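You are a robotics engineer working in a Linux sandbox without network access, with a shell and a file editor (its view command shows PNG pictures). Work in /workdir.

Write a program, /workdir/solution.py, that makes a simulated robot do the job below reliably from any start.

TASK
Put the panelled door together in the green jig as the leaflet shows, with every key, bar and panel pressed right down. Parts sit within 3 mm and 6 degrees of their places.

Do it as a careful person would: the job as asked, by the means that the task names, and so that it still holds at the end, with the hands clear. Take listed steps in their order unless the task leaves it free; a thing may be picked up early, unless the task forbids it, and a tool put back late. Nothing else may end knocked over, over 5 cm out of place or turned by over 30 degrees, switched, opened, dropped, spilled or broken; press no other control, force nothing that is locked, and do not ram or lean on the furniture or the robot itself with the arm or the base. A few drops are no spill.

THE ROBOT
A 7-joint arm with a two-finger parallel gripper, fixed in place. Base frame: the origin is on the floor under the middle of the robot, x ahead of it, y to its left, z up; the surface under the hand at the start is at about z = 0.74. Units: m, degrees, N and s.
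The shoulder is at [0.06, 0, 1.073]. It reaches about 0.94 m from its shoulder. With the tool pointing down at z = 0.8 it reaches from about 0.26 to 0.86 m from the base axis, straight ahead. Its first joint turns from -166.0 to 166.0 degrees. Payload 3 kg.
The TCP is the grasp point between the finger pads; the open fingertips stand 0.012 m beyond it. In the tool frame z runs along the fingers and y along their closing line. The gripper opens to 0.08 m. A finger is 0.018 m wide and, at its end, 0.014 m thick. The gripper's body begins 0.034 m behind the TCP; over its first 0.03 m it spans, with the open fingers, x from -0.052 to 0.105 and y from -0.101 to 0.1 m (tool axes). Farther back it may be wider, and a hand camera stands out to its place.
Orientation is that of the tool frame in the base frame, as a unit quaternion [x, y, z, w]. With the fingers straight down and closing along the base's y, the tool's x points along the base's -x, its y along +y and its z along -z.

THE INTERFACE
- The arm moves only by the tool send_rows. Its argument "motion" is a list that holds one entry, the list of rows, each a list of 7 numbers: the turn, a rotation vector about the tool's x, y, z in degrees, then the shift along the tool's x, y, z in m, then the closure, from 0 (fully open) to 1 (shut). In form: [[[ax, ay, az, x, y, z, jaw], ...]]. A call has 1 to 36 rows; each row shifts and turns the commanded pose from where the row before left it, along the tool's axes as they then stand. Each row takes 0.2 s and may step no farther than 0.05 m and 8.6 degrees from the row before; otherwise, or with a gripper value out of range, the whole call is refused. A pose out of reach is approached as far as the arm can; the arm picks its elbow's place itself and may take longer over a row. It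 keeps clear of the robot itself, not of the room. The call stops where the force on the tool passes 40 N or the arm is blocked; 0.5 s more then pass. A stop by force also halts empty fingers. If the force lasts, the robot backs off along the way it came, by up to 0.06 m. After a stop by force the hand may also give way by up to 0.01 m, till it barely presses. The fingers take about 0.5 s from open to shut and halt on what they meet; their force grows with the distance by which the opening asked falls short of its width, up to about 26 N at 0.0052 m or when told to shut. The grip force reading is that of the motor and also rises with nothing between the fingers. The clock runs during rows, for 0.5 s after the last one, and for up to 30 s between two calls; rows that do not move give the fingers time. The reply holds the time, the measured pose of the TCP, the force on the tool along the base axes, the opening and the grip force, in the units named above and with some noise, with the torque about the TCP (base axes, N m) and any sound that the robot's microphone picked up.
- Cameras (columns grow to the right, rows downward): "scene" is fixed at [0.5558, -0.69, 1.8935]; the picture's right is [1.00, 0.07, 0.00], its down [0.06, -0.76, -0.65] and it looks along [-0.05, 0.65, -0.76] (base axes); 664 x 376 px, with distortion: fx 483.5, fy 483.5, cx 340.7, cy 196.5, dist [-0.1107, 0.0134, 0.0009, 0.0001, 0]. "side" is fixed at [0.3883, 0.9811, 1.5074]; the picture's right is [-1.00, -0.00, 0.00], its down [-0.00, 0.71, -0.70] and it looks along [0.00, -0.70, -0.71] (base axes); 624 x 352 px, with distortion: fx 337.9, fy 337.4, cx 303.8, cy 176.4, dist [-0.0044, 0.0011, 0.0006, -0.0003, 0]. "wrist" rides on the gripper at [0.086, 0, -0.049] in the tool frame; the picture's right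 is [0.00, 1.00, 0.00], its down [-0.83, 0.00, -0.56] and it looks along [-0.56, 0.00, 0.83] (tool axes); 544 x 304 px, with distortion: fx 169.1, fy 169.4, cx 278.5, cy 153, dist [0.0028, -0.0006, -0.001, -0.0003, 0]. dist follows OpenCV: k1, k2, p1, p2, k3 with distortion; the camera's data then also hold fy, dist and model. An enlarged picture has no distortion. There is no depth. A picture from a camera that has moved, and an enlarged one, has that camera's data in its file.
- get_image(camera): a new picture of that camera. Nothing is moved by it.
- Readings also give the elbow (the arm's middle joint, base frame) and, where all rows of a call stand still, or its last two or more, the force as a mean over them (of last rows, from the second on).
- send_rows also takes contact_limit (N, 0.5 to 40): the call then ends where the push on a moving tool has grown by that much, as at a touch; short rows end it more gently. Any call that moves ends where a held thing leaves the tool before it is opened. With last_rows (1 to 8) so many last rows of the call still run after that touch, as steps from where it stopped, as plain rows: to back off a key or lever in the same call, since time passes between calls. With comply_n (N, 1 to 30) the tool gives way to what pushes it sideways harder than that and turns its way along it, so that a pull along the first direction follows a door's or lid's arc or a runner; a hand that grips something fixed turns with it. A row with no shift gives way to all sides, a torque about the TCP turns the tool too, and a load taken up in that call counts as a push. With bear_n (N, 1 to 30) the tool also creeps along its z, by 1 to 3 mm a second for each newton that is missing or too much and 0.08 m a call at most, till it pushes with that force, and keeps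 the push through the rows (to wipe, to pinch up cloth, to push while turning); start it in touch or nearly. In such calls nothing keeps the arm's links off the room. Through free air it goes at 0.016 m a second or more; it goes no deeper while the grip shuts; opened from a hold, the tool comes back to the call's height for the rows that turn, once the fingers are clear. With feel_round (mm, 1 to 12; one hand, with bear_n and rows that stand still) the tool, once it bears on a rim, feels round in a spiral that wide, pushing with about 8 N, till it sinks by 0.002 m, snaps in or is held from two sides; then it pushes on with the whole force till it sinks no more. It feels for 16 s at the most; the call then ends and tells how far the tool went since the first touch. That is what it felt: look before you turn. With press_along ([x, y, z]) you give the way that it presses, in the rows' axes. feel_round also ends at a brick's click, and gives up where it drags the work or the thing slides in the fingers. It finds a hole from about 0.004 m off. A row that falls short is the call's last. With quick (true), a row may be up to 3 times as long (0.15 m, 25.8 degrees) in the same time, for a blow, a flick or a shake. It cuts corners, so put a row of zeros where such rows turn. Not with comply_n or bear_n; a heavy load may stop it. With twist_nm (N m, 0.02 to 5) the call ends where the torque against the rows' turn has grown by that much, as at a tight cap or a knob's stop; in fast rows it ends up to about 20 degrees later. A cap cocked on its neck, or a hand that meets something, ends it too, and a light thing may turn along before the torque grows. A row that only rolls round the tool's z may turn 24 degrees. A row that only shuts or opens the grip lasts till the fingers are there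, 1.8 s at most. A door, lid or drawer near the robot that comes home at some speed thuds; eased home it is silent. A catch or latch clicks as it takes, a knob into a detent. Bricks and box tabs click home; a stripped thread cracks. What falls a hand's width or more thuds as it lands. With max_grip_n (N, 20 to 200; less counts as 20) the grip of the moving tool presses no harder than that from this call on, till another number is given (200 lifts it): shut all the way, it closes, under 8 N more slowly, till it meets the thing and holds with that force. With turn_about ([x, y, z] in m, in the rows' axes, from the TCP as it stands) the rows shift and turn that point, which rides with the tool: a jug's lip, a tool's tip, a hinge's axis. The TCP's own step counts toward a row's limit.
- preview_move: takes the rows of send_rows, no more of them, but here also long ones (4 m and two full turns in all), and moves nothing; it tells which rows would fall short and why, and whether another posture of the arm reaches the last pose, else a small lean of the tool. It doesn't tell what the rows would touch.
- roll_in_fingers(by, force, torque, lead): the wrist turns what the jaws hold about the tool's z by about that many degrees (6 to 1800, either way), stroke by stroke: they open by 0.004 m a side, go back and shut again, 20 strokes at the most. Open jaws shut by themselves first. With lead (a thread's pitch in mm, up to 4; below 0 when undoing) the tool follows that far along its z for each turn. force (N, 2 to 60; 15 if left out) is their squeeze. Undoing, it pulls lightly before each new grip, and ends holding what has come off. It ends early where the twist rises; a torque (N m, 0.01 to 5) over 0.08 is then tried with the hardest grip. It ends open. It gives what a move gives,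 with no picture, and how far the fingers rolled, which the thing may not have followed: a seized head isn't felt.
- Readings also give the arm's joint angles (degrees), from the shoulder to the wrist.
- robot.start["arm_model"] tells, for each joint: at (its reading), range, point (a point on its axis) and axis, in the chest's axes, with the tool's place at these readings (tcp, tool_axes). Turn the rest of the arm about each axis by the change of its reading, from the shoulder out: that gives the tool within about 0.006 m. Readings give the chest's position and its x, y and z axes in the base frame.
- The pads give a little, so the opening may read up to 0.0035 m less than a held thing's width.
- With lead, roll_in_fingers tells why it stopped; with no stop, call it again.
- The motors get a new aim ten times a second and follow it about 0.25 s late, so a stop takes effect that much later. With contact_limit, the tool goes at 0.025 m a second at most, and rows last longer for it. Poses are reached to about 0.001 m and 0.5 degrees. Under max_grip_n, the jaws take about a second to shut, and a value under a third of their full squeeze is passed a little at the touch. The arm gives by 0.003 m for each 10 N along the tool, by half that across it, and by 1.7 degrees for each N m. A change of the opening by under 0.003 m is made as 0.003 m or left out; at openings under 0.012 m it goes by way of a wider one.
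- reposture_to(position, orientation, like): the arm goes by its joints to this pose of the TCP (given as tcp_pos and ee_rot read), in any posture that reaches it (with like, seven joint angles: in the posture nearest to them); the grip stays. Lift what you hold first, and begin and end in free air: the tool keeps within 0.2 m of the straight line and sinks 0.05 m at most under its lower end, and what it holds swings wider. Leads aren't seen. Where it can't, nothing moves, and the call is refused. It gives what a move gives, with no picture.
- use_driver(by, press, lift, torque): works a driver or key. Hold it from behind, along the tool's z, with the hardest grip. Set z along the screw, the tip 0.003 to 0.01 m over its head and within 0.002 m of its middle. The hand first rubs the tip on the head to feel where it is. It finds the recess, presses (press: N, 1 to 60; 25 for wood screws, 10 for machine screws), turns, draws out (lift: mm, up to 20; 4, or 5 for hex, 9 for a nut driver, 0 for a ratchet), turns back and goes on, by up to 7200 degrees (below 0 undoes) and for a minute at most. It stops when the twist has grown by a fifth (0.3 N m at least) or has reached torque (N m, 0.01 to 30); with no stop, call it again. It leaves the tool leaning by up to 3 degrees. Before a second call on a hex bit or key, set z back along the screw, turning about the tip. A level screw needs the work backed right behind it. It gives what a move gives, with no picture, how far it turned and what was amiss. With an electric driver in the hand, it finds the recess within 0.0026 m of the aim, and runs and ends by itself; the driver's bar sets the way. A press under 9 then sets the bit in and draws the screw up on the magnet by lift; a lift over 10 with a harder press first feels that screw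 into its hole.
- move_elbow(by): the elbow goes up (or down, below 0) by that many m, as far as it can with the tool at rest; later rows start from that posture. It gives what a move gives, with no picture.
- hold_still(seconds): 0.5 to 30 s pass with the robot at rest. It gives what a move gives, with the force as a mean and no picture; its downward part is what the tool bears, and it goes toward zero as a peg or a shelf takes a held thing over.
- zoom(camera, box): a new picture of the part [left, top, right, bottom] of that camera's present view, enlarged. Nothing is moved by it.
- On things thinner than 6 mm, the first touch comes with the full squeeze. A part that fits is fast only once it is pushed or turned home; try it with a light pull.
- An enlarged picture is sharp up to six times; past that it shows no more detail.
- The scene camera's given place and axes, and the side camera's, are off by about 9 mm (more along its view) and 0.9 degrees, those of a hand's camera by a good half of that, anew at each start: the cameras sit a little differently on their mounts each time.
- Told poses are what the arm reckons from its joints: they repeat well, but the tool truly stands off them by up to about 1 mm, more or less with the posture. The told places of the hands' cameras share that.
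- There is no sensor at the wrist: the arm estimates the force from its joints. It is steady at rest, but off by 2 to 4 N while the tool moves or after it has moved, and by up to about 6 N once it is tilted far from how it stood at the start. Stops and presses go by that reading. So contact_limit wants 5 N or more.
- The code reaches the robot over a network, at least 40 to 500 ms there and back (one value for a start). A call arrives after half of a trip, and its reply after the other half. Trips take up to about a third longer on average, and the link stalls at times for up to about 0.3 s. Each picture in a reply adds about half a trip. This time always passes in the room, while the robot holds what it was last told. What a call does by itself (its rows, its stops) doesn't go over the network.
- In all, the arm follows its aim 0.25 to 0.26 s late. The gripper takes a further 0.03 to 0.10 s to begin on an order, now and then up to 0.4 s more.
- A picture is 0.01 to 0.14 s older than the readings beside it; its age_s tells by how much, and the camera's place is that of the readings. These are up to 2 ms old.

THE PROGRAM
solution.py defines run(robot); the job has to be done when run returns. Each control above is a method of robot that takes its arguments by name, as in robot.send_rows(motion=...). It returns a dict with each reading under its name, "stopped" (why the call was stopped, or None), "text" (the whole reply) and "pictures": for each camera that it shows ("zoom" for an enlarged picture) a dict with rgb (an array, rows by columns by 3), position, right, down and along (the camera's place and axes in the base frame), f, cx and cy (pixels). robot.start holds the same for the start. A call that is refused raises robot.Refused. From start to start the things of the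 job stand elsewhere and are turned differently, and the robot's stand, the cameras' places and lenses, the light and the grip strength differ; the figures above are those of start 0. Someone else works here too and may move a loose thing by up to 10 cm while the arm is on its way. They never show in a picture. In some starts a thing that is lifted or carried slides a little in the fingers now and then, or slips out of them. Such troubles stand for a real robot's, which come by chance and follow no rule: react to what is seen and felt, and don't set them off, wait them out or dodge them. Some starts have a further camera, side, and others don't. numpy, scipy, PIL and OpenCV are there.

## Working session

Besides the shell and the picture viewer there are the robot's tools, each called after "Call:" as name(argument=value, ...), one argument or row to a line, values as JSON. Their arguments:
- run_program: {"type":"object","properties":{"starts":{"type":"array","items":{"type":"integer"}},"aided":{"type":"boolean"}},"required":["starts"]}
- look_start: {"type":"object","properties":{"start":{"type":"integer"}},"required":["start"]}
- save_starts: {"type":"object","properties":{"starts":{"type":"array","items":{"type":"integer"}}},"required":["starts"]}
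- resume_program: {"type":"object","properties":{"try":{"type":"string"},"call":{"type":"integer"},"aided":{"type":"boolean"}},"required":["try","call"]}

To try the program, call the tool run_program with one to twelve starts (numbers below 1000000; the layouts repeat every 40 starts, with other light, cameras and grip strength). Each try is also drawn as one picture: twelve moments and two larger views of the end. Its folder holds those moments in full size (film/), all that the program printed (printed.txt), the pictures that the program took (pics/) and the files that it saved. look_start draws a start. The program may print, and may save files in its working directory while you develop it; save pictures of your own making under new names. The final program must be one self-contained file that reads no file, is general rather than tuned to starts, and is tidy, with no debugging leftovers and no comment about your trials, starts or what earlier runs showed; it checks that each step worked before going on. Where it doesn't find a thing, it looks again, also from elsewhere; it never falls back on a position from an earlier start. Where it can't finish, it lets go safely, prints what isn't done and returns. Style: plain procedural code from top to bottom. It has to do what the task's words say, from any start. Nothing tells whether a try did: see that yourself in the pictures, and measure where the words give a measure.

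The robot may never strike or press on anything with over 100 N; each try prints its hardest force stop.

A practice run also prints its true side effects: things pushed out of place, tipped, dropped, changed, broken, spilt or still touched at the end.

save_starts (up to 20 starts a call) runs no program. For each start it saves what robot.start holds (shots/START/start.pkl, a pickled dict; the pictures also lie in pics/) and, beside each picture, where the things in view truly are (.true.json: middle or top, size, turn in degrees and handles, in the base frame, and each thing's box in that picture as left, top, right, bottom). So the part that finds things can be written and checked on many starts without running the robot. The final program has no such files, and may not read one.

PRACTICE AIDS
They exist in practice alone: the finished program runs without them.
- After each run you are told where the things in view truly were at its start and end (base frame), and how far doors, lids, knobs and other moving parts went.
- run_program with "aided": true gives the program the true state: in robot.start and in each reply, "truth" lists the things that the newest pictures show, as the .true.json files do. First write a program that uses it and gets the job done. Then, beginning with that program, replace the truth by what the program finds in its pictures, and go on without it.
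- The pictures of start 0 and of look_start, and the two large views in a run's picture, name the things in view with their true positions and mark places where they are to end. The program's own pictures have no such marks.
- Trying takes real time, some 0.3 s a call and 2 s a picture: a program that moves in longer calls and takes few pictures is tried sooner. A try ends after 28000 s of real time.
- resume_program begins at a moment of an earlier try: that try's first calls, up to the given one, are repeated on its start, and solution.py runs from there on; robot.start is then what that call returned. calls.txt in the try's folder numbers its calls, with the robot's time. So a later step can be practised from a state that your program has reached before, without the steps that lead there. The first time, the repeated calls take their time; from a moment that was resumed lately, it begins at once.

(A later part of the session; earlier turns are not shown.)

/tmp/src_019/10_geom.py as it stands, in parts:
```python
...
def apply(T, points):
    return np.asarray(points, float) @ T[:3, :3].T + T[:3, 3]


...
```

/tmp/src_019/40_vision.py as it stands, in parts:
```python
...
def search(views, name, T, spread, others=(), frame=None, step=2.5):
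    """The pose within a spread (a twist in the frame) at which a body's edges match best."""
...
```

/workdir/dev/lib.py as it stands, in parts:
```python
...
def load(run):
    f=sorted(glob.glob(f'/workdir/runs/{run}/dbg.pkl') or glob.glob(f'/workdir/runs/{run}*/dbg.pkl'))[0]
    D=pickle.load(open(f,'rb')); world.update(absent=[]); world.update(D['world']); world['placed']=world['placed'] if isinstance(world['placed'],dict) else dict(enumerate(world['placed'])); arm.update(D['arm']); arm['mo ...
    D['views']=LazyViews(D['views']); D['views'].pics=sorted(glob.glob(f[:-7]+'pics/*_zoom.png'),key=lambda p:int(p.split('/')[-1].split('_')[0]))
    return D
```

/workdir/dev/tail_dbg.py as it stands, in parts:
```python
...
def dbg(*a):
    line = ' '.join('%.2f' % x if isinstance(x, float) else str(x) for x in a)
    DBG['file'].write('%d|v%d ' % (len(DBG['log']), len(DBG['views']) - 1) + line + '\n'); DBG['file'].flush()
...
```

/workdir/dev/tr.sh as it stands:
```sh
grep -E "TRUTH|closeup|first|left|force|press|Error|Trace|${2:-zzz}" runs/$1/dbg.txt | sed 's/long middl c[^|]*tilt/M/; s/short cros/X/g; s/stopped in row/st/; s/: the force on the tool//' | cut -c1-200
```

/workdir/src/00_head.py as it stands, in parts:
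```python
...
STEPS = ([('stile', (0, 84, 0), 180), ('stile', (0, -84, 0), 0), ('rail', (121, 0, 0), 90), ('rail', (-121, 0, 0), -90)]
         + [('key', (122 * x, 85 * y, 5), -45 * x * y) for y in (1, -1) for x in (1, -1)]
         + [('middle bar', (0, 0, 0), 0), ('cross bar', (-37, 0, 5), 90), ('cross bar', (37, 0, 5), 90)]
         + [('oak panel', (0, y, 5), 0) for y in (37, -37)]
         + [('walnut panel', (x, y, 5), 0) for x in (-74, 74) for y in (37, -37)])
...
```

```bash
cd /workdir && for s in 1 7 21 23 25 39 10 33 5; do echo "== $s"; awk '/===== 8 /,0' runs/029_start$s/dbg.txt | grep -E "=====|BAR|press|LOST|STOP" | awk '{ if ($2=="=====") printf " #%s", $3; else if ($2=="BAR") printf " %s%s%s", $3,$4,$5; else if ($2=="press") printf " p%.0f", $3-$4; else printf " %s", $2 }' | cut -c1-900; echo; done
```

```text
== 1
 #8 M(17,18) M(15,16) M(14,15) M(15,16) M(14,15) M(10,11) M(10,10) STOP M(6,6) M(0,0) p-0 #9 XA(12,17) XA(12,13) XA(9,13) p11 p11 M(0,4) XA(14,15) XA(7,8) XA(2,3) XA(1,2) M(0,2) XA(1,1) M(0,1) M(0,2) p1 #10 XB(15,15) XB(7,12) XB(4,4) XB(0,1) XB(0,0) p0 #11 XB(0,1) p0 #12 XA(0,2) XA(1,1) p0 #13 XB(1,1) XB(0,1) XA(0,2) XA(1,2) XB(4,7) M(1,14) XB(5,9) M(1,18) XA(7,13) XB(0,3) M(1,1) XA(5,14) XB(0,2) XA(4,14) M(0,1) M(1,1) p0 #14 M(0,1) XA(5,14) p0 #15 XA(7,13) XB(4,15) M(3,13) M(3,22) M(3,27) XA(3,16) XB(4,5) M(1,6) XB(3,4) M(1,5) XB(2,4) M(0,3) XB(1,4) p1 #16 XB(2,4) XB(2,3) M(1,3) XA(3,15) XB(1,4) M(1,2) XB(2,4) XB(2,3) XB(2,2) p0 #17 p-0 M(1,1) p6 p6 XB(2,3) M(1,2) XB(1,3) M(0,2) XB(1,1) M(0,1) p0 XB(1,2) M(0,2) p7 p7 p-0 p6 p6 XA(5,7) XA(4,8) XA(5,7) p6 XA(4,8) XA(4,7) p5 M(0,1) p-4 p-5 XA(4,6) XA(3,6) XA(4,6) XB(0,2) p3 XA(3,6) XB(1,2) XB(0,2) XA(4,6) p3 XA(4,5) XB(1,2) XB(0,2) XA(0,5)

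== 7
 #8 M(18,18) M(18,19) M(17,18) M(15,16) M(9,10) M(0,0) p0 #9 XA(15,16) XA(8,9) XA(0,0) p-0 #10 XB(15,16) XB(12,12) XA(0,1) XB(0,0) XA(0,0) XB(0,9) p0 #11 p-0 #12 p-0 #13 p0 #14 XA(9,11) XB(6,24) M(1,12) M(3,23) M(3,28) XA(0,5) XB(2,9) M(0,4) M(0,3) XA(0,4) XB(2,3) M(0,2) XB(0,2) XA(0,3) XB(1,2) p3 XB(2,2) XA(1,2) XB(0,9) XA(1,1) p1 #15 XA(0,2) XA(1,2) XB(0,10) M(1,2) XA(4,8) XB(6,21) M(3,12) XA(7,15) M(4,24) XA(8,17) M(4,28) XA(4,7) XB(5,21) M(2,12) XA(3,7) XB(5,20) XA(1,4) XB(1,9) M(2,5) M(2,4) XA(0,4) M(1,4) M(1,3) XB(1,10) M(2,3) p1 #16 M(2,2) XB(0,13) M(2,3) XA(0,3) M(2,2) XA(1,2) XB(1,11) XA(0,3) XB(2,10) M(1,2) XA(1,2) XB(1,11) p1 #17 XB(0,11) p-0 p0 XA(1,1) XB(0,10) M(0,2) p-0 XA(1,2) p7 p7 p-0 XB(1,10) XB(1,9) M(0,3) p5 XA(1,3) XA(1,2) p5 p-0 M(0,2) XA(1,1) XA(1,2) p6 p5 XB(1,5) XA(1,1) XB(1,1) XB(0,1) XB(0,2) p1 p1 XB(0,0) XB(0,1) p0 p0 p1 p1 p1 p0 p0

== 21
 #8 M(16,16) M(15,15) M(16,16) M(15,15) M(12,13) M(8,13) M(0,13) p7 M(0,12) p7 M(15,16) M(6,12) M(0,7) M(0,0) p0 #9 XA(12,12) XA(10,12) XA(0,0) p0 #10 STOP LOST

== 23
 #8 M(17,18) M(16,17) M(14,16) M(15,17) M(14,16) M(10,11) M(5,6) M(0,0) p-0 #9 XA(16,16) XA(15,15) XA(16,16) XA(15,15) XA(11,12) XA(11,11) XA(0,0) XA(0,1) p-0 #10 XB(16,16) XB(15,15) XB(16,16) XB(12,12) XB(11,11) XA(0,2) XB(0,0) XB(0,3) p-0 #11 XA(3,6) XB(2,10) XA(0,2) XB(1,4) p-0 #12 XA(0,1) XB(0,4) XA(1,1) XB(0,5) p0 #13 p0 #14 STOP LOST p-0 #15 XA(0,1) XB(1,4) XA(0,0) XB(1,2) XA(0,2) p0 #16 p0 #17 p0 p0 p0 p0 p-0 p0 p0 p-0 XA(0,1) XB(0,0) XA(0,0) XA(0,2) XB(0,3) p-0 XA(0,0) p-0 XB(0,0) p-0 p0 p0 p0 p-0 p0 p-0

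== 25
 #8 M(15,16) M(9,13) M(8,13) M(0,13) p7 p7 M(15,16) M(14,15) M(8,9) M(5,9) M(3,4) M(0,2) p1 #9 XA(11,12) XA(0,1) p1 #10 XB(8,12) XB(1,12) XA(1,1) XB(1,11) p7 XB(2,11) XB(1,1) M(0,1) M(0,2) p1 #11 XA(0,1) XB(1,2) XB(1,1) p1 #12 M(14,16) XA(2,8) XB(4,6) M(4,5) XB(3,7) XB(2,8) XB(3,7) XB(2,7) M(3,5) XB(2,8) XB(5,6) M(4,6) p3 XB(2,8) M(4,5) XB(3,7) M(4,6) XB(5,6) M(4,5) XB(3,7) M(3,6) XB(2,8) M(3,5) XB(3,8) M(4,6) M(15,17) XA(3,16) XB(3,12) M(3,13) XA(3,15) M(3,11) XA(3,14) XB(3,11) M(2,11) XA(2,8) XB(2,9) M(3,5) XA(2,9) XB(5,7) M(4,6) p2 XA(2,8) XB(2,9) M(3,5) M(3,6) XB(6,6) M(4,6) XB(5,7) XB(4,8) M(3,6) XB(5,7) M(4,6) XB(6,6) XB(5,6) XB(5,8) XB(4,8) M(4,5) XB(3,8) XB(2,9) M(3,5) XB(6,6) M(4,6) p2 XB(4,7) M(3,5) XB(2,9) XB(5,8) M(4,6) p3 XB(2,9) M(3,6) M(3,5) XB(5,7) M(4,5) XB(6,6) M(4,6) XB(5,6) XB(5,7) XB(6,7) M(5,6) M(4,6) M(15,18) XB(2,13) M(4,6) XB(2,12) XA(2,7) XB(1,12) M(3,6) XA(2,8)

== 39
 #8 M(16,16) M(15,15) M(10,10) M(8,8) M(0,0) p-0 #9 XA(12,12) XA(11,11) XA(0,0) XA(0,10) p0 #10 XB(11,12) XB(0,0) p-0 #11 STOP LOST p0 #12 p0 #13 p0 #14 XA(1,9) p0 #15 p0 #16 p-0 #17 p-0 p0 p0 p-0 p-0 p-0 p-0 p0 XA(1,7) XA(1,9) p3 XA(1,7) XA(1,9) p2 XA(4,5) XA(3,5) p5 XA(0,0) p-0 p-0 p-0 p-0 p-0 p0 p0 p0 p-0 #17 p0 p0 p-0 p-0 p-0 p-0 p-0 p0 p0 p-0 p-0 p0 p0 p0 p0 p0 p-0

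== 10
 #8 M(17,17) M(15,16) M(14,15) M(15,16) M(14,15) M(10,13) M(9,13) M(4,13) p9 M(17,18) M(15,16) M(14,15) M(10,11) M(7,8) M(0,1) p1 #9 XA(11,12) M(0,2) XA(11,11) XA(0,0) XA(0,10) p0 #10 XB(11,13) XB(11,12) XA(0,1) XB(0,1) M(0,1) XA(1,1) XB(1,1) M(0,2) p0 #11 XA(0,5) XB(1,5) XA(0,10) XB(0,10) XB(0,11) M(13,15) XA(1,10) XB(0,12) M(0,2) p1 #12 XA(1,7) XA(1,9) XB(1,13) M(11,13) M(15,17) XA(1,11) XB(0,16) M(2,5) XB(0,15) M(1,5) p2 #13 XA(1,10) XB(0,12) M(0,2) XA(1,11) XA(1,10) p0 #14 XA(2,11) XB(0,13) M(1,2) XA(6,22) XB(2,15) M(3,12) XB(1,13) M(3,11) XA(3,24) XB(0,11) M(3,7) M(2,6) M(0,2) p1 #15 XA(3,23) XB(0,9) XA(3,20) XB(0,7) XA(3,21) XA(3,20) XB(0,6) XA(3,23) XB(0,10) XA(3,19) XB(0,6) XB(0,5) XB(0,4) XA(3,20) XB(0,5) p1 #16 XA(3,24) XB(2,3) p0 #17 p-0 p-0 XB(2,4) XB(1,4) p7 XA(3,23) p7 XB(0,5) p-0 XB(1,5) XB(1,4) p5 XB(1,5) XB(1,4) XB(1,5) XB(1,4) p5 XB(1,5) XB(1,4) p-0 XA(3,22) p6 p5 p0 XB

== 33
 #8 M(18,18) M(17,17) M(16,16) M(15,15) M(16,16) M(14,15) M(10,10) M(7,7) M(0,0) p0 #9 XA(15,16) XA(12,12) XA(0,0) p-0 #10 XB(15,16) XB(11,12) XB(10,12) XB(0,11) XB(0,0) p0 #11 p0 #12 p0 #13 p0 #14 p-0 #15 XB(1,1) M(0,1) XA(5,6) XB(6,11) M(2,11) XA(11,14) M(5,23) XA(4,5) XB(4,7) M(4,6) M(4,5) p7 XA(4,4) XB(4,6) XA(4,5) XB(4,5) M(4,4) M(3,4) XA(4,6) XB(4,4) XB(4,5) XB(4,4) XA(5,6) M(2,4) M(3,4) M(2,4) M(3,4) M(2,4) M(3,4) M(2,4) XB(3,4) XA(5,7) XB(4,4) XB(3,4) XB(4,4) XB(3,4) XA(5,8) XA(5,9) XB(3,5) XB(3,4) XB(3,5) XB(3,4) XB(3,5) XA(5,10) XB(3,4) XB(3,5) XA(6,10) M(1,4) M(2,4) XB(3,4) M(1,4) M(2,4) M(1,4) XB(3,5) M(2,4) M(1,4) XB(2,5) XB(3,5) M(2,4) M(1,4) M(2,4) M(1,4) XB(2,5) XB(3,5) M(2,4) M(1,4) XB(2,5) XB(3,5) M(2,4) M(1,4) XB(2,5) XB(3,5) M(2,4) M(1,4) XB(2,5) XA(6,11) XB(3,5) M(2,4) XA(6,10) M(1,4) XB(2,5) XB(3,5) M(2,4) M(1,4) XB(2,5) XA(6,11) XB(3,5) M(2,4) M(1,4) XA(6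,10) XB(2,

== 5
 #8 M(15,16) M(10,10) M(8,11) M(9,11) M(9,9) M(0,0) p0 #9 XA(12,12) XA(11,12) XA(0,0) XA(0,10) p0 #10 XB(9,11) XB(2,11) XA(0,9) XB(0,0) XA(0,10) p-0 #11 XA(0,9) XA(0,10) XA(1,2) XA(1,1) XA(0,9) p0 #12 XA(0,10) XA(0,14) p0 #13 XA(0,13) XA(0,14) XA(0,13) XA(0,14) XA(0,13) XA(0,14) XA(0,13) XA(0,14) XA(0,13) XA(0,14) XA(0,13) XA(0,14) XA(0,13) XA(0,14) XA(0,13) XA(0,14) XA(0,13) XA(0,14) XA(0,13) XA(0,14)
```

```bash
cd /workdir && awk '/===== 14 /,/===== 15 /' runs/029_start7/dbg.txt | cut -c1-140 | sed 's/stopped in row/st/; s/: the force on the tool//' | head -70
```

```text
529|v120 ===== 14 walnut panel
529|v120 -- call 526
533|v122 examine walnut panel [ 324.22 -568.42  748.24] 0.11 0.82 moved 1.42
533|v122 off [104.46 499.88  10.99]
533|v122 plan fit [  0.   0.  23.   0. 180.   0.] (34, 10)
536|v123 last look [ 324.01 -568.42  748.04] 0.24 0.90
537|v123 steer [-0.07  0.39  0.    0.  ]
538|v123 steer [-0.37 -0.61  0.    0.  ]
539|v123 feel 13.09 short 0.46 [-0.8 -2.4  1.4] None
540|v123 grip 33.00 [ 0.27  0.01 -0.46 -0.   -0.23 -0.  ] [-1.1 -2.   0.4]
540|v123 roomiest [ 0.52 -0.12 -0.06]
543|v124 load [0.87 0.87 0.82] [ 0.49  0.18 -0.2  -0.1  -0.12  0.04]
545|v125 load [0.9  0.92 0.93] [ 0.18 -0.04 -0.14 -0.02 -0.02  0.01]
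545|v125 door [ 0.32 -0.22  0.    0.02 -0.01 -0.02]
546|v125 steer [-0.38 -0.25  0.   -0.02]
547|v125 steer [ 0.02  0.45  0.   -0.02]
548|v125 steer [-0.38 -0.35  0.   -0.02]
549|v125 steer [ 1.12 -0.05  0.   -0.02]
550|v125 steer [-0.28 -0.45  0.   -0.02]
551|v125 feel 11.50 short 7.30 [-0.9 -1.9  2.7] st 7 
551|v125 first 10.80
552|v125 rub 1.20 [ -0.2  -0.1 -10.8] over -6.50 [-1.  -1.6  6.8] None
552|v125 left 0.00 [ 0.17 -0.55 -0.   -0.01  0.33 -0.1 ]
553|v126 load [0.42 0.88 0.92] [ 0.28  0.   -0.47 -0.01 -1.25  0.13]
553|v126 off [0.45 0.49 1.05]
555|v126 BAR XA (9, 11) send_rows
555|v126 BAR XB (6, 24) send_rows
555|v126 BAR M (1, 12) send_rows
556|v126 BAR M (3, 23) send_rows
557|v126 BAR M (3, 28) reposture_to
558|v126 BAR XA (0, 5) send_rows
558|v126 BAR XB (2, 9) send_rows
558|v126 BAR M (0, 4) send_rows
559|v126 BAR M (0, 3) send_rows
560|v126 -- call 557
564|v128 examine walnut panel [428.06 -68.69 763.93] 2.71 0.77 moved 6.35
564|v128 off [0.66 0.35 6.46]
567|v128 feel 15.53 short 1.83 [-0.3 -1.4  3.7] None
568|v128 BAR XA (0, 4) send_rows
568|v128 BAR XB (2, 3) send_rows
568|v128 BAR M (0, 2) send_rows
568|v128 feel 9 short 10.03 [ 0.8 -2.7  0. ] st 4 
568|v128 touch 4.33
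569|v128 BAR XB (0, 2) send_rows
569|v128 rub 1.20 [ 0.3  0.2 -1. ] over 1.95 [-0.1 -2.9  8.3] None
570|v128 BAR XA (0, 3) send_rows
570|v128 rub 1.80 [ 0.6 -1.  -0.1] over 1.85 [-2.2 -3.7  8.4] None
571|v128 rub 2.40 [-0.4 -0.2 -0.1] over 1.75 [-1.  -6.4  9.2] None
572|v128 BAR XB (1, 2) send_rows
572|v128 press 3.13 0.18
572|v128 plan fit [  0.   0.  23.   0. 180.   0.] (34, 10)
575|v129 last look [428.38 -68.86 762.41] 2.44 0.56
576|v129 steer [-0.42  0.17  0.   -0.13]
577|v129 steer [ 0.28 -0.33  0.   -0.13]
578|v129 feel 14.57 short 1.91 [ 0.6 -1.6  2.4] st 5 
579|v129 BAR XB (2, 2) send_rows
579|v129 grip 32.80 [-0.18 -0.14 -2.42 -0.12  0.06  0.13] [-1.9 -2.6  2. ]
579|v129 roomiest [ 0.52 -0.12 -0.06]
580|v129 BAR XA (1, 2) send_rows
580|v129 BAR XB (0, 9) send_rows
582|v130 load [0.91 0.91 0.92] [ 0.15  0.11  0.23 -0.35 -0.37  0.2 ]
584|v131 load [0.82 0.82 0.82] [-0.05 -0.07  0.08 -0.02 -0.02  0.03]
584|v131 door [ 0.    0.04  0.05  0.01 -0.   -0.01]
585|v131 steer [-0.05 -0.05  0.   -0.08]
586|v131 steer [ 0.15 -0.25  0.   -0.08]
587|v131 steer [ 0.15  0.05  0.   -0.08]
588|v131 BAR XA (1, 1) send_rows
588|v131 feel 11.45 short 8.50 [-0.8 -3.   2. ] st 6 
588|v131 first 12.05
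589|v131 rub 1.20 [-0.2  0.6 -8.1] over -2.55 [-0.4 -3.   0.5] None
```

```bash
cd /workdir && awk '/===== 12 /,/===== 13 /' runs/029_start25/dbg.txt | cut -c1-140 | sed 's/stopped in row/st/; s/: the force on the tool//' | grep -v "steer" | head -40; echo; awk '/===== 8 /,/===== 9 /' runs/029_start21/dbg.txt | cut -c1-140 | sed 's/stopped in row/st/; s/: the force on the tool//' | grep -v "steer" | sed -n 10,40p
```

```text
513|v114 ===== 12 oak panel
513|v114 -- call 513
517|v116 examine oak panel [867.23  90.47 746.74] 0.67 0.71 moved 1.28
517|v116 off [359.74 148.95  11.27]
517|v116 plan shift [   0.      0.01   25.06  119.24 -119.24   15.76] (34, 8)
520|v117 last look [867.39  90.39 746.17] 0.37 0.64
523|v117 feel 13.54 short 0.06 [-2.7 -1.  -1.7] None
524|v117 grip 33.40 [-0.48  0.7   0.01  0.07 -0.12  0.07] [-2.7 -1.2 -1.6]
527|v118 load [0.74 0.84 0.84] [-0.05 -0.04 -0.59  0.04  0.14 -0.07]
528|v118 feel 39.91 short 0.29 [-3.1 -1.4  0.4] None
529|v118 feel 6.50 short 0.39 [-2.5 -0.5  3. ] None
531|v118 -- call 531
536|v120 examine oak panel [695.79  90.23 746.67] 0.29 0.78 moved 0.56
536|v120 off [188.21 148.93  11.18]
536|v120 plan fit [  0.   0.  23.   0. 180.   0.] (34, 10)
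539|v121 last look [696.06  90.11 746.49] 0.29 0.83
542|v121 feel 13.25 short 0.31 [-1.6 -1.6 -1.2] None
543|v121 grip 33.40 [ 0.13 -0.23  0.19  0.09 -0.21 -0.06] [-1.8 -1.6 -1.1]
543|v121 roomiest [ 0.    0.07 -0.07]
546|v122 load [0.89 0.89 0.89] [-0.07 -0.07 -0.23 -0.03  0.02 -0.12]
548|v123 load [0.87 0.88 0.88] [ 0.14 -0.02 -0.16  0.03 -0.08 -0.02]
548|v123 door [-0.08  0.19 -0.05  0.   -0.    0.  ]
551|v123 feel 12.72 short 0.03 [-3.1 -0.9  0.1] None
551|v123 first 3.32
551|v123 left 3.32 [-0.55  0.12 -3.32  0.13  0.22 -0.17]
552|v124 load [0.84 0.86 0.88] [ 0.05 -0.01 -0.08 -0.01 -0.16  0.01]
552|v124 off [0.25 0.24 3.11]
554|v124 BAR M (14, 16) send_rows
557|v124 BAR XA (2, 8) send_rows
557|v124 BAR XB (4, 6) send_rows
557|v124 BAR M (4, 5) send_rows
558|v124 BAR XB (3, 7) send_rows
559|v124 -- call 559
563|v126 examine oak panel [507.51 238.84 760.2 ] 2.18 0.71 moved 5.34
563|v126 off [1.28 0.41 3.83]
566|v126 BAR XB (2, 8) send_rows
566|v126 feel 17.08 short 1.58 [-2.2 -3.1  4.7] None
567|v126 BAR XB (3, 7) send_rows
567|v126 feel 9 short 10.58 [-1.4 -2.4  2.7] st 5 
567|v126 touch 4.88

306|v67 last look [560.36 117.55 748.94] 0.98 0.48
309|v67 feel 15 short 0.06 [-0.8 -0.2 -0.1] None
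310|v67 grip 11.60 [-0.12  0.14 -0.16 -0.    0.   -0.17] [-1.   0.2  0.4]
310|v67 roomiest [-0.24 -0.08 -0.02]
313|v68 load [0.52 0.82 0.91] [0.11 0.03 1.54 0.06 0.08 0.05]
315|v69 load [0.82 0.82 0.9 ] [ 0.07  0.01 -0.02  0.02  0.01 -0.04]
315|v69 door [-0.02  0.12  0.15 -0.01  0.01 -0.01]
317|v69 BAR M (16, 16) send_rows
318|v69 BAR M (15, 15) send_rows
319|v69 BAR M (16, 16) send_rows
320|v69 BAR M (15, 15) send_rows
321|v69 BAR M (12, 13) send_rows
321|v69 feel 5.92 short 4.03 [-0.9 -1.1 -0.9] st 4 
321|v69 first 13.12
322|v69 BAR M (8, 13) send_rows
322|v69 rub 1.20 [ 0.3 -0.5 -2.4] over -1.28 [-3.2 -1.6  7.4] None
322|v69 left 10.72 [ -0.21  -0.54 -10.72  -0.03  -0.03   0.56]
323|v70 load [0.77 0.83 0.89] [ 0.01  0.   -0.02  0.07 -0.78 -0.06]
323|v70 off [ 1.16  1.75 12.47]
329|v70 feel 23.84 short 10.04 [-0.8 -1.   1. ] st 10
329|v70 touch 13.24
330|v70 BAR M (0, 13) send_rows
330|v70 feel 25.24 short 21.04 [-2.9 -3.7 10.2] st 12
331|v70 press 9.04 1.58
331|v70 -- call 331
335|v72 examine middle bar [430.6  304.44 761.4 ] 3.75 0.66 moved 9.56
339|v74 examine middle bar [431.05 304.84 760.39] 4.42 0.71 moved 1.14
339|v74 off [ 1.91  2.4  14.48]
342|v74 feel 23.54 short 8.24 [0.1 0.4 0.7] st 10
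342|v74 touch 11.74
343|v74 BAR M (0, 12) send_rows
```

```bash
cd /workdir && awk '/===== 17 /,0' runs/029_start39/dbg.txt | cut -c1-140 | sed 's/stopped in row/st/; s/: the force on the tool//' | awk '/BAR XA \(1, 7\)/{f=1} f' | grep -v "steer" | head -75; awk '/===== 9 /,/===== 10 /' runs/029_start39/dbg.txt | cut -c1-140 | sed 's/stopped in row/st/; s/: the force on the tool//' | grep -v steer | tail -22
```

```text
702|v143 BAR XA (1, 7) send_rows
702|v143 feel 18.60 short 15.90 [0.9 0.5 4.3] st 13
703|v143 BAR XA (1, 9) send_rows
703|v143 press 3.90 1.27
706|v143 BAR XA (1, 7) send_rows
706|v143 feel 24.10 short 1.10 [ 0.2 -1.3  4.5] None
707|v143 feel 9 short 10.10 [-0.1 -0.6  1.9] st 5 
707|v143 touch 4.50
708|v143 feel 16.50 short 15.50 [ 1.  -1.7  3.2] st 11
709|v143 BAR XA (1, 9) send_rows
709|v143 press 3.50 1.27
712|v143 BAR XA (4, 5) send_rows
712|v143 feel 23.69 short 2.29 [-0.5 -1.7  2.1] st 12
712|v143 touch 5.99
713|v143 BAR XA (3, 5) send_rows
713|v143 feel 17.99 short 17.99 [-2.2 -1.8  6.5] st 10
714|v143 press 5.99 1.27
717|v143 feel 24.19 short 2.59 [-0.5 -0.8  0.1] st 13
717|v143 touch 5.79
718|v143 BAR XA (0, 0) send_rows
718|v143 feel 17.79 short 13.09 [-0.3 -2.   3.4] st 12
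719|v143 press 1.09 1.27
722|v143 feel 24.51 short -0.09 [-0.1  0.3  0.7] None
723|v143 feel 9 short 7.21 [0.1 0.1 0.9] st 8 
723|v143 touch 1.11
724|v143 feel 13.11 short 13.11 [-2.3 -2.1  5.8] st 9 
725|v143 press 1.11 1.26
728|v143 feel 16.91 short -0.29 [-0.1 -0.6  0.3] None
729|v143 feel 9 short 6.41 [-0.7 -0.5  0.8] st 8 
729|v143 touch 1.01
730|v143 press 1.01 1.25
733|v143 feel 17.20 short -0.00 [0.2 0.  1. ] None
734|v143 feel 9 short 6.90 [0.3 0.1 1.4] st 7 
734|v143 touch 1.20
735|v143 press 1.20 1.24
738|v143 feel 16.79 short -0.01 [ 0.7 -0.9  0.4] None
739|v143 feel 9 short 6.39 [ 0.3 -1.1  0.3] st 7 
739|v143 touch 1.09
740|v143 press 1.09 1.23
743|v143 feel 16.88 short -0.32 [ 0.4 -0.4  0. ] None
744|v143 feel 9 short 6.68 [ 0.2 -0.5  0.5] st 7 
744|v143 touch 1.28
745|v143 press 1.28 1.23
748|v143 feel 17.13 short 0.43 [ 0.1 -0.3  0.4] None
749|v143 feel 9 short 6.93 [ 0.8 -0.6  0.6] st 9 
749|v143 touch 1.33
750|v143 press 1.33 1.23
753|v143 feel 16.72 short -0.48 [-1.  -1.1  0.5] None
754|v143 feel 9 short 6.52 [-1.4 -0.7  1.6] st 7 
754|v143 touch 1.32
755|v143 press 1.32 1.24
755|v143 -- call 754
759|v145 examine middle bar [535.97 268.03 748.97] 3.52 0.96 moved 4.55
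759|v145 off [2.43 2.43 4.47]
762|v145 feel 24.20 short -0.80 [ 0.4 -0.3 -0.1] None
763|v145 feel 9 short 6.80 [ 1.  -0.6  0.5] st 6 
763|v145 touch 1.10
764|v145 feel 13.10 short 13.10 [ 0.3 -1.   0.9] st 9 
765|v145 press 1.10 1.25
767|v146 jig 0.94 [-0.01  0.53 -0.  ]
767|v146 parts [0.94 0.95 0.96 0.88 0.42 0.6  0.65 0.48 0.93 0.85 0.6  0.7  0.64 0.63 0.58 0.8  0.93]
767|v146 ===== 17 final
770|v146 feel 23.92 short -0.28 [ 0.  -0.7 -0.3] None
771|v146 feel 9 short 6.72 [ 0.  -0.8 -0.1] st 8 
771|v146 touch 1.32
772|v146 feel 13.32 short 13.32 [-0.4 -0.6  0.7] st 7 
773|v146 press 1.32 1.24
776|v146 feel 23.99 short 0.09 [-0.1  0.3  0.4] None
777|v146 feel 9 short 7.09 [-0.8 -0.5  0.7] st 7 
777|v146 touch 1.59
778|v146 feel 13.59 short 13.69 [-8.3 -4.4 16.4] st 7 
779|v146 press 1.69 1.25
782|v146 feel 23.73 short 0.13 [-0.7 -1.5  0.3] None
783|v146 feel 9 short 6.43 [-1.3 -1.6  1.5] st 9 
783|v146 touch 1.23
357|v80 feel 15 short -0.19 [ 0.2 -1.5  1.6] None
358|v80 grip 11.20 [-0.06  0.21  0.09 -0.1  -0.05  0.13] [-0.2 -1.5  2.4]
358|v80 roomiest [ 0.13 -0.04  0.  ]
361|v81 load [0.93 0.58 0.72] [-0.02  0.13 -0.01  0.01 -0.06  0.8 ]
363|v82 load [0.88 0.88 0.88] [-0.01  0.08 -0.03 -0.   -0.08 -0.03]
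363|v82 door [-0.39 -0.25  0.5  -0.02 -0.02  0.01]
369|v82 BAR XA (12, 12) send_rows
369|v82 feel 6.24 short 2.97 [-1.2 -1.3  7.5] None
369|v82 first 11.74
369|v82 left 11.74 [ -0.41  -0.16 -11.74  -0.01  -0.12   0.11]
370|v83 load [0.99 0.98 0.99] [ 0.06  0.18 -0.01 -0.    0.05 -0.25]
370|v83 off [ 0.26  0.33 12.01]
376|v83 BAR XA (11, 11) send_rows
376|v83 feel 24.50 short 9.80 [-0.6 -0.6  1.1] st 11
376|v83 touch 12.70
377|v83 BAR XA (0, 0) send_rows
377|v83 feel 24.70 short 13.30 [ 0.2 -1.1  3.6] st 11
378|v83 BAR XA (0, 10) send_rows
378|v83 press 1.30 1.25
380|v84 jig 0.93 [ 0.29 -0.04  0.01]
380|v84 parts [0.85 0.92 0.85 0.86 0.55 0.63 0.7  0.62 0.71 0.58]
380|v84 ===== 10 cross bar
```

```bash
cd /workdir && python - <<'EOF'
import pickle,re,collections
C=collections.Counter(); K=collections.Counter()
for s in (1,7,39,5):
    D=pickle.load(open(f'runs/029_start{s}/dbg.pkl','rb'))
    for k,a,o in D['log']:
        if isinstance(o,str): continue
        K.update(o.keys())
        for l in o['text'].split('\n'):
            C[re.sub(r'-?\d+\.?\d*(e-?\d+)?','#',l)[:170]]+=1
for l,n in C.most_common(40): print(n,l)
print(K)
D=pickle.load(open(f'runs/029_start39/dbg.pkl','rb'))
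for i in (375,376,377):
    k,a,o=D['log'][i]; print(k,len(a['motion'][0]),a['motion'][0][0],{x:y for x,y in a.items() if x!='motion'}); print(o['text'][:700]); print([t for t in (o['truth']['things'] if isinstance(o['truth'],dict) else o['truth']) if 'cross' in t['name']])
EOF
```

```text
2654 time: #
2654 tcp_pos: [#, #, #]
2654 ee_rot: [#, #, #, #]
2654 contact_force: [#, #, #]
2654 torque: [#, #, #]
2654 opening: #
2654 grasp_force: #
2654 joint angles: [#, #, #, #, #, #, #]
2654 elbow: [#, #, #]
2654 chest position: [#, #, #]
2654 chest axes: [[#, #, #], [#, #, #], [#, #, #]]
1981 joints allow a turn about the tool's z of: [#, #]
926 mean force: [#, #, #]
647 # times; it has an f, cx and cy of its own
269 stopped in row #: the force on the tool changed by as much as was asked; the commanded pose now lies on the row's line, as far along as the tool got
257 stops so far: #, the hardest at # N
2 stopped: the held thing left the tool; the commanded pose is now the measured one
1 stopped in row #: the held thing left the tool; the commanded pose is now the measured one
1 stopped in row #: the force on the tool passed its limit at # N (the readings are from after the stop); the commanded pose is now the measured one
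Counter({'stopped': 3301, 'text': 3301, 'truth': 3301, 'time': 2654, 'tcp_pos': 2654, 'ee_rot': 2654, 'contact_force': 2654, 'torque': 2654, 'opening': 2654, 'grasp_force': 2654, 'joint angles': 2654, 'elbow': 2654, 'chest position': 2654, 'chest axes': 2654, "joints allow a turn about the tool's z of": 1981, 'mean force': 926, 'stops so far': 257, 'stopped in row 7': 71, '1.00 times; it has an f, cx and cy of its own': 62, 'stopped in row 8': 57, '1.37 times; it has an f, cx and cy of its own': 47, 'stopped in row 9': 44, 'stopped in row 6': 33, '1.38 times; it has an f, cx and cy of its own': 32, '1.34 times; it has an f, cx and cy of its own': 26, '1.41 times; it has an f, cx and cy of its own': 22, '1.36 times; it has an f, cx and cy of its own': 17, 'stopped in row 12': 16, 'stopped in row 10': 15, '1.43 times; it has an f, cx and cy of its own': 12, '2.07 times; it has an f, cx and cy of its own': 11, 'stopped in row 5': 10, '1.88 times; it has an f, cx and cy of its own': 10, '2.11 times; it has an f, cx and cy of its own': 10, 'stopped in row 11': 10, '1.33 times; it has an f, cx and cy of its own': 10, '1.42 times; it has an f, cx and cy of its own': 9, '1.76 times; it has an f, cx and cy of its own': 8, '1.05 times; it has an f, cx and cy of its own': 7, '2.18 times; it has an f, cx and cy of its own': 7, '1.83 times; it has an f, cx and cy of its own': 7, '1.90 times; it has an f, cx and cy of its own': 7, '2.09 times; it has an f, cx and cy of its own': 7, '1.44 times; it has an f, cx and cy of its own': 7, '2.59 times; it has an f, cx and cy of its own': 7, '1.35 times; it has an f, cx and cy of its own': 6, '1.40 times; it has an f, cx and cy of its own': 6, '2.08 times; it has an f, cx and cy of its own': 6, 'stopped in row 4': 6, '1.50 times; it has an f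, cx and cy of its own': 6, '2.17 times; it has an f, cx and cy of its own': 6, '1.79 times; it has an f, cx and cy of its own': 6, '1.60 times; it has an f, cx and cy of its own': 6, '2.63 times; it has an f, cx and cy of its own': 6, '3.02 times; it has an f, cx and cy of its own': 5, '1.62 times; it has an f, cx and cy of its own': 5, '1.65 times; it has an f, cx and cy of its own': 5, '2.68 times; it has an f, cx and cy of its own': 5, '1.82 times; it has an f, cx and cy of its own': 5, '1.77 times; it has an f, cx and cy of its own': 5, '2.12 times; it has an f, cx and cy of its own': 5, '2.64 times; it has an f, cx and cy of its own': 5, '1.92 times; it has an f, cx and cy of its own': 5, '2.38 times; it has an f, cx and cy of its own': 5, '1.45 times; it has an f, cx and cy of its own': 5, '2.99 times; it has an f, cx and cy of its own': 5, '1.68 times; it has an f, cx and cy of its own': 4, '2.39 times; it has an f, cx and cy of its own': 4, '1.80 times; it has an f, cx and cy of its own': 4, '4.00 times; it has an f, cx and cy of its own': 4, 'stopped in row 13': 4, '1.64 times; it has an f, cx and cy of its own': 4, '1.48 times; it has an f, cx and cy of its own': 4, '1.69 times; it has an f, cx and cy of its own': 4, '1.95 times; it has an f, cx and cy of its own': 4, '2.60 times; it has an f, cx and cy of its own': 4, '1.89 times; it has an f, cx and cy of its own': 4, '2.14 times; it has an f, cx and cy of its own': 4, '1.61 times; it has an f, cx and cy of its own': 4, '1.74 times; it has an f, cx and cy of its own': 4, '1.78 times; it has an f, cx and cy of its own': 4, '1.28 times; it has an f, cx and cy of its own': 4, '2.91 times; it has an f, cx and cy of its own': 4, '1.70 times; it has an f, cx and cy of its own': 3, '1.93 times; it has an f, cx and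 cy of its own': 3, '4.03 times; it has an f, cx and cy of its own': 3, '2.04 times; it has an f, cx and cy of its own': 3, '1.75 times; it has an f, cx and cy of its own': 3, '2.67 times; it has an f, cx and cy of its own': 3, '1.84 times; it has an f, cx and cy of its own': 3, '2.01 times; it has an f, cx and cy of its own': 3, '1.51 times; it has an f, cx and cy of its own': 3, '1.59 times; it has an f, cx and cy of its own': 3, '1.46 times; it has an f, cx and cy of its own': 3, '1.10 times; it has an f, cx and cy of its own': 3, '2.65 times; it has an f, cx and cy of its own': 3, '1.91 times; it has an f, cx and cy of its own': 3, '2.13 times; it has an f, cx and cy of its own': 3, 'stopped in row 15': 3, '1.71 times; it has an f, cx and cy of its own': 3, '2.20 times; it has an f, cx and cy of its own': 3, '3.94 times; it has an f, cx and cy of its own': 3, '2.29 times; it has an f, cx and cy of its own': 3, '2.05 times; it has an f, cx and cy of its own': 3, '1.53 times; it has an f, cx and cy of its own': 2, '1.13 times; it has an f, cx and cy of its own': 2, '3.01 times; it has an f, cx and cy of its own': 2, '1.81 times; it has an f, cx and cy of its own': 2, '2.40 times; it has an f, cx and cy of its own': 2, '1.58 times; it has an f, cx and cy of its own': 2, '1.66 times; it has an f, cx and cy of its own': 2, '2.16 times; it has an f, cx and cy of its own': 2, '1.02 times; it has an f, cx and cy of its own': 2, '2.36 times; it has an f, cx and cy of its own': 2, '2.00 times; it has an f, cx and cy of its own': 2, '3.60 times; it has an f, cx and cy of its own': 2, '1.94 times; it has an f, cx and cy of its own': 2, '2.37 times; it has an f, cx and cy of its own': 2, '1.06 times; it has an f, cx and cy of its own': 2, '1.14 times; it has an f, cx and cy of its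 own': 2, '1.97 times; it has an f, cx and cy of its own': 2, '2.97 times; it has an f, cx and cy of its own': 2, '1.63 times; it has an f, cx and cy of its own': 2, '2.10 times; it has an f, cx and cy of its own': 2, '1.39 times; it has an f, cx and cy of its own': 2, '3.97 times; it has an f, cx and cy of its own': 2, '2.89 times; it has an f, cx and cy of its own': 2, '2.06 times; it has an f, cx and cy of its own': 2, '0.91 times; it has an f, cx and cy of its own': 1, '1.32 times; it has an f, cx and cy of its own': 1, '1.22 times; it has an f, cx and cy of its own': 1, '1.03 times; it has an f, cx and cy of its own': 1, '1.01 times; it has an f, cx and cy of its own': 1, '1.96 times; it has an f, cx and cy of its own': 1, '1.85 times; it has an f, cx and cy of its own': 1, '3.04 times; it has an f, cx and cy of its own': 1, '1.09 times; it has an f, cx and cy of its own': 1, 'stopped in row 2': 1, '0.92 times; it has an f, cx and cy of its own': 1, '1.11 times; it has an f, cx and cy of its own': 1, '3.58 times; it has an f, cx and cy of its own': 1, '3.63 times; it has an f, cx and cy of its own': 1, '3.86 times; it has an f, cx and cy of its own': 1, '4.22 times; it has an f, cx and cy of its own': 1, '2.79 times; it has an f, cx and cy of its own': 1, '1.31 times; it has an f, cx and cy of its own': 1, '1.07 times; it has an f, cx and cy of its own': 1, '1.54 times; it has an f, cx and cy of its own': 1, '1.21 times; it has an f, cx and cy of its own': 1, '1.20 times; it has an f, cx and cy of its own': 1, 'stopped in row 16': 1, '2.02 times; it has an f, cx and cy of its own': 1, '0.88 times; it has an f, cx and cy of its own': 1, '1.15 times; it has an f, cx and cy of its own': 1, '2.24 times; it has an f, cx and cy of its own': 1, '4.59 times; it has an f, cx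 and cy of its own': 1, '3.22 times; it has an f, cx and cy of its own': 1, '2.96 times; it has an f, cx and cy of its own': 1, '2.03 times; it has an f, cx and cy of its own': 1, '4.09 times; it has an f, cx and cy of its own': 1, '1.52 times; it has an f, cx and cy of its own': 1, '1.57 times; it has an f, cx and cy of its own': 1, '0.90 times; it has an f, cx and cy of its own': 1, '1.67 times; it has an f, cx and cy of its own': 1, '2.34 times; it has an f, cx and cy of its own': 1, '2.31 times; it has an f, cx and cy of its own': 1, '2.30 times; it has an f, cx and cy of its own': 1, '2.25 times; it has an f, cx and cy of its own': 1, '2.85 times; it has an f, cx and cy of its own': 1, '2.93 times; it has an f, cx and cy of its own': 1, '2.57 times; it has an f, cx and cy of its own': 1, '2.58 times; it has an f, cx and cy of its own': 1})
send_rows 13 [3.1312271804139456e-32, 1.2741409213091338e-31, 1.7533416795960537e-16, 0.0, 0.0, 0.0018842929158323263, 0.0] {'contact_limit': 7}
time: 525.7
tcp_pos: [0.5071, 0.2921, 0.7953]
ee_rot: [0.923, -0.384, 0.0, 0.001]
contact_force: [-0.6, -0.6, 1.1]
torque: [0.03, 0.09, -0.12]
opening: 0.0797
grasp_force: 0.0
joint angles: [31.1, 26.4, 1.8, 129.5, -2.3, 24.2, -99.9]
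elbow: [0.2421, 0.1131, 1.319]
joints allow a turn about the tool's z of: [260.0, -150.0]
chest position: [-0.0002, 0.0001, 1.073]
chest axes: [[1.0, 0.0, 0.0], [0.0, 1.0, 0.0], [0.0, 0.0, 1.0]]
stopped in row 11: the force on the tool changed by as much as was asked; the commanded pose now lies on the row's line, as far along as the tool got
[{'name': 'short cross bar', 'centre': [0.509, 0.292, 0.777], 'size': [0.15, 0.012, 0.013], 'yaw': 45.0, 'tilt': 0, 'foot_top_z': [0.77, 0.783]}, {'name': 'short cross bar', 'centre': [0.729, 0.023, 0.754], 'size': [0.15, 0.012, 0.013], 'yaw': 50.0, 'tilt': 0, 'foot_top_z': [0.748, 0.761]}]
send_rows 17 [-3.2575448682095123e-19, 2.875493907817531e-19, 1.3352655629756131e-16, -1.1163548814114593e-06, -2.683321759217078e-06, 0.0014526916755211365, 0.0] {'contact_limit': 30}
time: 528.6
tcp_pos: [0.5075, 0.2923, 0.7839]
ee_rot: [0.923, -0.384, 0.0, 0.002]
contact_force: [0.2, -1.1, 3.6]
torque: [0.04, 0.15, -0.14]
opening: 0.0797
grasp_force: 0.2
joint angles: [31.0, 28.1, 1.8, 129.0, -2.6, 23.1, -99.7]
elbow: [0.2491, 0.117, 1.313]
joints allow a turn about the tool's z of: [260.0, -150.0]
chest position: [-0.0002, 0.0001, 1.073]
chest axes: [[1.0, 0.0, 0.0], [0.0, 1.0, 0.0], [0.0, 0.0, 1.0]]
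stopped in row 11: the force on the tool changed by as much as was asked; the commanded pose now lies on the row's line, as far along as the tool got
[{'name': 'short cross bar', 'centre': [0.509, 0.292, 0.766], 'size': [0.15, 0.012, 0.013], 'yaw': 45.0, 'tilt': 0, 'foot_top_z': [0.759, 0.772]}, {'name': 'short cross bar', 'centre': [0.729, 0.023, 0.754], 'size': [0.15, 0.012, 0.013], 'yaw': 50.0, 'tilt': 0, 'foot_top_z': [0.748, 0.761]}]
send_rows 3 [0.07053481443213022, -0.02940266835580661, 0.026647075234668097, 6.234427989339034e-05, 0.0002181052869038164, -0.008699168079508013, 0.0] {}
time: 529.9
tcp_pos: [0.5074, 0.291, 0.8099]
ee_rot: [0.923, -0.384, 0.001, -0.002]
contact_force: [0.7, 0.0, -0.6]
torque: [0.03, 0.05, -0.17]
opening: 0.0797
grasp_force: 0.1
joint angles: [30.3, 24.2, 2.5, 130.3, -2.4, 25.2, -100.1]
elbow: [0.2351, 0.1062, 1.327]
joints allow a turn about the tool's z of: [260.0, -150.0]
chest position: [-0.0002, 0.0002, 1.073]
chest axes: [[1.0, 0.0, 0.0], [0.0, 1.0, -0.0001], [0.0, 0.0001, 1.0]]
[{'name': 'short cross bar', 'centre': [0.508, 0.291, 0.77], 'size': [0.15, 0.012, 0.013], 'yaw': 45.0, 'tilt': 4, 'foot_top_z': [0.759, 0.782]}, {'name': 'short cross bar', 'centre': [0.729, 0.023, 0.754], 'size': [0.15, 0.012, 0.013], 'yaw': 50.0, 'tilt': 0, 'foot_top_z': [0.748, 0.761]}]
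```

```bash
cd /workdir && cat > dev/t_mis.py <<'EOF'
exec(open('/workdir/dev/lib.py').read())
import re
for s in (1,7,21,23,25,39,10,33,5):
    D=pickle.load(open(f'/workdir/runs/029_start{s}/dbg.pkl','rb'))
    txt=open(f'/workdir/runs/029_start{s}/dbg.txt').read()
    for step in (9,10):
        def snap(k):
            m=re.search(r'===== %d .*\n.*-- call (\d+)'%k,txt); return D['snaps'][int(m[1])][0]['placed'] if m else None
        seg=txt.split('===== %d '%step)[1].split('=====')[0]; z=re.findall(r'BAR X%s (\(.*?\))'%'AB'[step-9],seg)
        out=''
        for P in (snap(step),snap(step+1)):
            if P is None: continue
            x0=STEPS[step][1][0]
            def notch(k,y):
                T=P[k][1]; c=[apply(T,(sx*37,y,0)) for sx in (1,-1)]; return min(c,key=lambda p:abs(p[0]-x0))-(x0,0,0)
            a,b,m=notch(0,8.5),notch(1,8.5),notch(8,0)
            out+=' | A %.2f B %.2f M %.2f mis %.2f len %.2f My %.2f'%(a[0],b[0],m[0],m[0]-(a[0]+b[0])/2,a[1]-b[1],m[1]-(a[1]+b[1])/2)
            if step in P: out+=' bar %.2f %.2f'%(P[step][1][0,3]-x0,P[step][1][1,3])
        print(s,step,z[-1:] ,out)
EOF
OMP_NUM_THREADS=1 python dev/t_mis.py; python -c "import mujoco" 
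```

```text
1 9 ['(1, 1)']  | A 0.05 B 0.05 M 0.05 mis -0.00 len 150.98 My 0.09 | A 0.02 B 0.03 M 0.03 mis 0.00 len 151.23 My -0.05 bar 0.01 0.00
1 10 ['(0, 0)']  | A 0.02 B 0.03 M 0.03 mis 0.00 len 150.99 My -0.04 | A -0.00 B -0.02 M -0.00 mis 0.01 len 150.98 My -0.01 bar 0.55 0.00
7 9 ['(0, 0)']  | A -0.02 B 0.07 M -0.04 mis -0.07 len 151.31 My 0.21 | A -0.02 B 0.05 M -0.02 mis -0.04 len 151.46 My -0.00 bar -0.42 0.00
7 10 ['(0, 9)']  | A -0.02 B 0.05 M -0.02 mis -0.04 len 151.56 My 0.02 | A 0.01 B 0.01 M -0.00 mis -0.01 len 151.81 My 0.07 bar 0.21 -0.00
21 9 ['(0, 0)']  | A 0.01 B 0.09 M 0.00 mis -0.05 len 151.15 My 0.20 | A 0.00 B 0.03 M -0.01 mis -0.03 len 151.14 My 0.18 bar -0.01 -0.00
21 10 []  | A 0.00 B 0.03 M -0.01 mis -0.03 len 151.23 My 0.20
23 9 ['(0, 1)']  | A 0.01 B 0.10 M 0.06 mis 0.00 len 151.46 My -0.01 | A 0.01 B 0.07 M 0.03 mis -0.01 len 150.94 My 0.04 bar -0.08 -0.00
23 10 ['(0, 3)']  | A 0.01 B 0.07 M 0.03 mis -0.01 len 150.87 My 0.13 | A -0.01 B 0.01 M -0.00 mis -0.00 len 151.55 My 0.15 bar 0.48 0.00
25 9 ['(0, 1)']  | A -0.05 B -0.07 M -0.02 mis 0.04 len 151.15 My 0.05 | A -0.03 B -0.04 M -0.02 mis 0.02 len 151.40 My 0.07 bar -0.26 0.00
25 10 ['(1, 1)']  | A -0.03 B -0.04 M -0.02 mis 0.02 len 151.42 My 0.11 | A -0.00 B -0.00 M 0.00 mis 0.00 len 151.26 My 0.10 bar -0.16 0.00
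39 9 ['(0, 10)']  | A 0.03 B 0.05 M 0.04 mis 0.01 len 151.16 My 0.06 | A -0.00 B 0.05 M 0.03 mis 0.01 len 151.73 My 0.11 bar -0.19 0.00
39 10 ['(0, 0)']  | A -0.00 B 0.05 M 0.03 mis 0.01 len 151.88 My 0.22 | A -0.00 B -0.00 M -0.00 mis 0.00 len 151.43 My 0.14 bar 0.62 0.00
10 9 ['(0, 10)']  | A -0.06 B -0.05 M -0.04 mis 0.02 len 151.23 My -0.04 | A -0.03 B -0.01 M -0.01 mis 0.01 len 151.19 My 0.19 bar 0.00 0.00
10 10 ['(1, 1)']  | A -0.03 B -0.01 M -0.01 mis 0.01 len 151.21 My 0.22 | A -0.02 B 0.00 M -0.00 mis 0.01 len 151.48 My 0.09 bar 0.09 0.00
33 9 ['(0, 0)']  | A -0.04 B 0.11 M 0.03 mis -0.01 len 151.19 My -0.14 | A -0.04 B 0.07 M -0.02 mis -0.04 len 151.20 My -0.02 bar -0.15 -0.00
33 10 ['(0, 0)']  | A -0.04 B 0.07 M -0.02 mis -0.04 len 151.17 My 0.07 | A 0.00 B 0.00 M 0.00 mis -0.00 len 151.65 My 0.03 bar 0.24 0.00
5 9 ['(0, 10)']  | A -0.01 B 0.10 M 0.04 mis -0.00 len 151.56 My 0.16 | A 0.00 B 0.05 M 0.02 mis -0.01 len 151.56 My 0.18 bar -0.13 -0.00
5 10 ['(0, 0)']  | A 0.00 B 0.05 M 0.02 mis -0.01 len 151.67 My 0.12 | A -0.01 B 0.01 M 0.01 mis 0.00 len 151.67 My 0.03 bar 0.48 0.00
```

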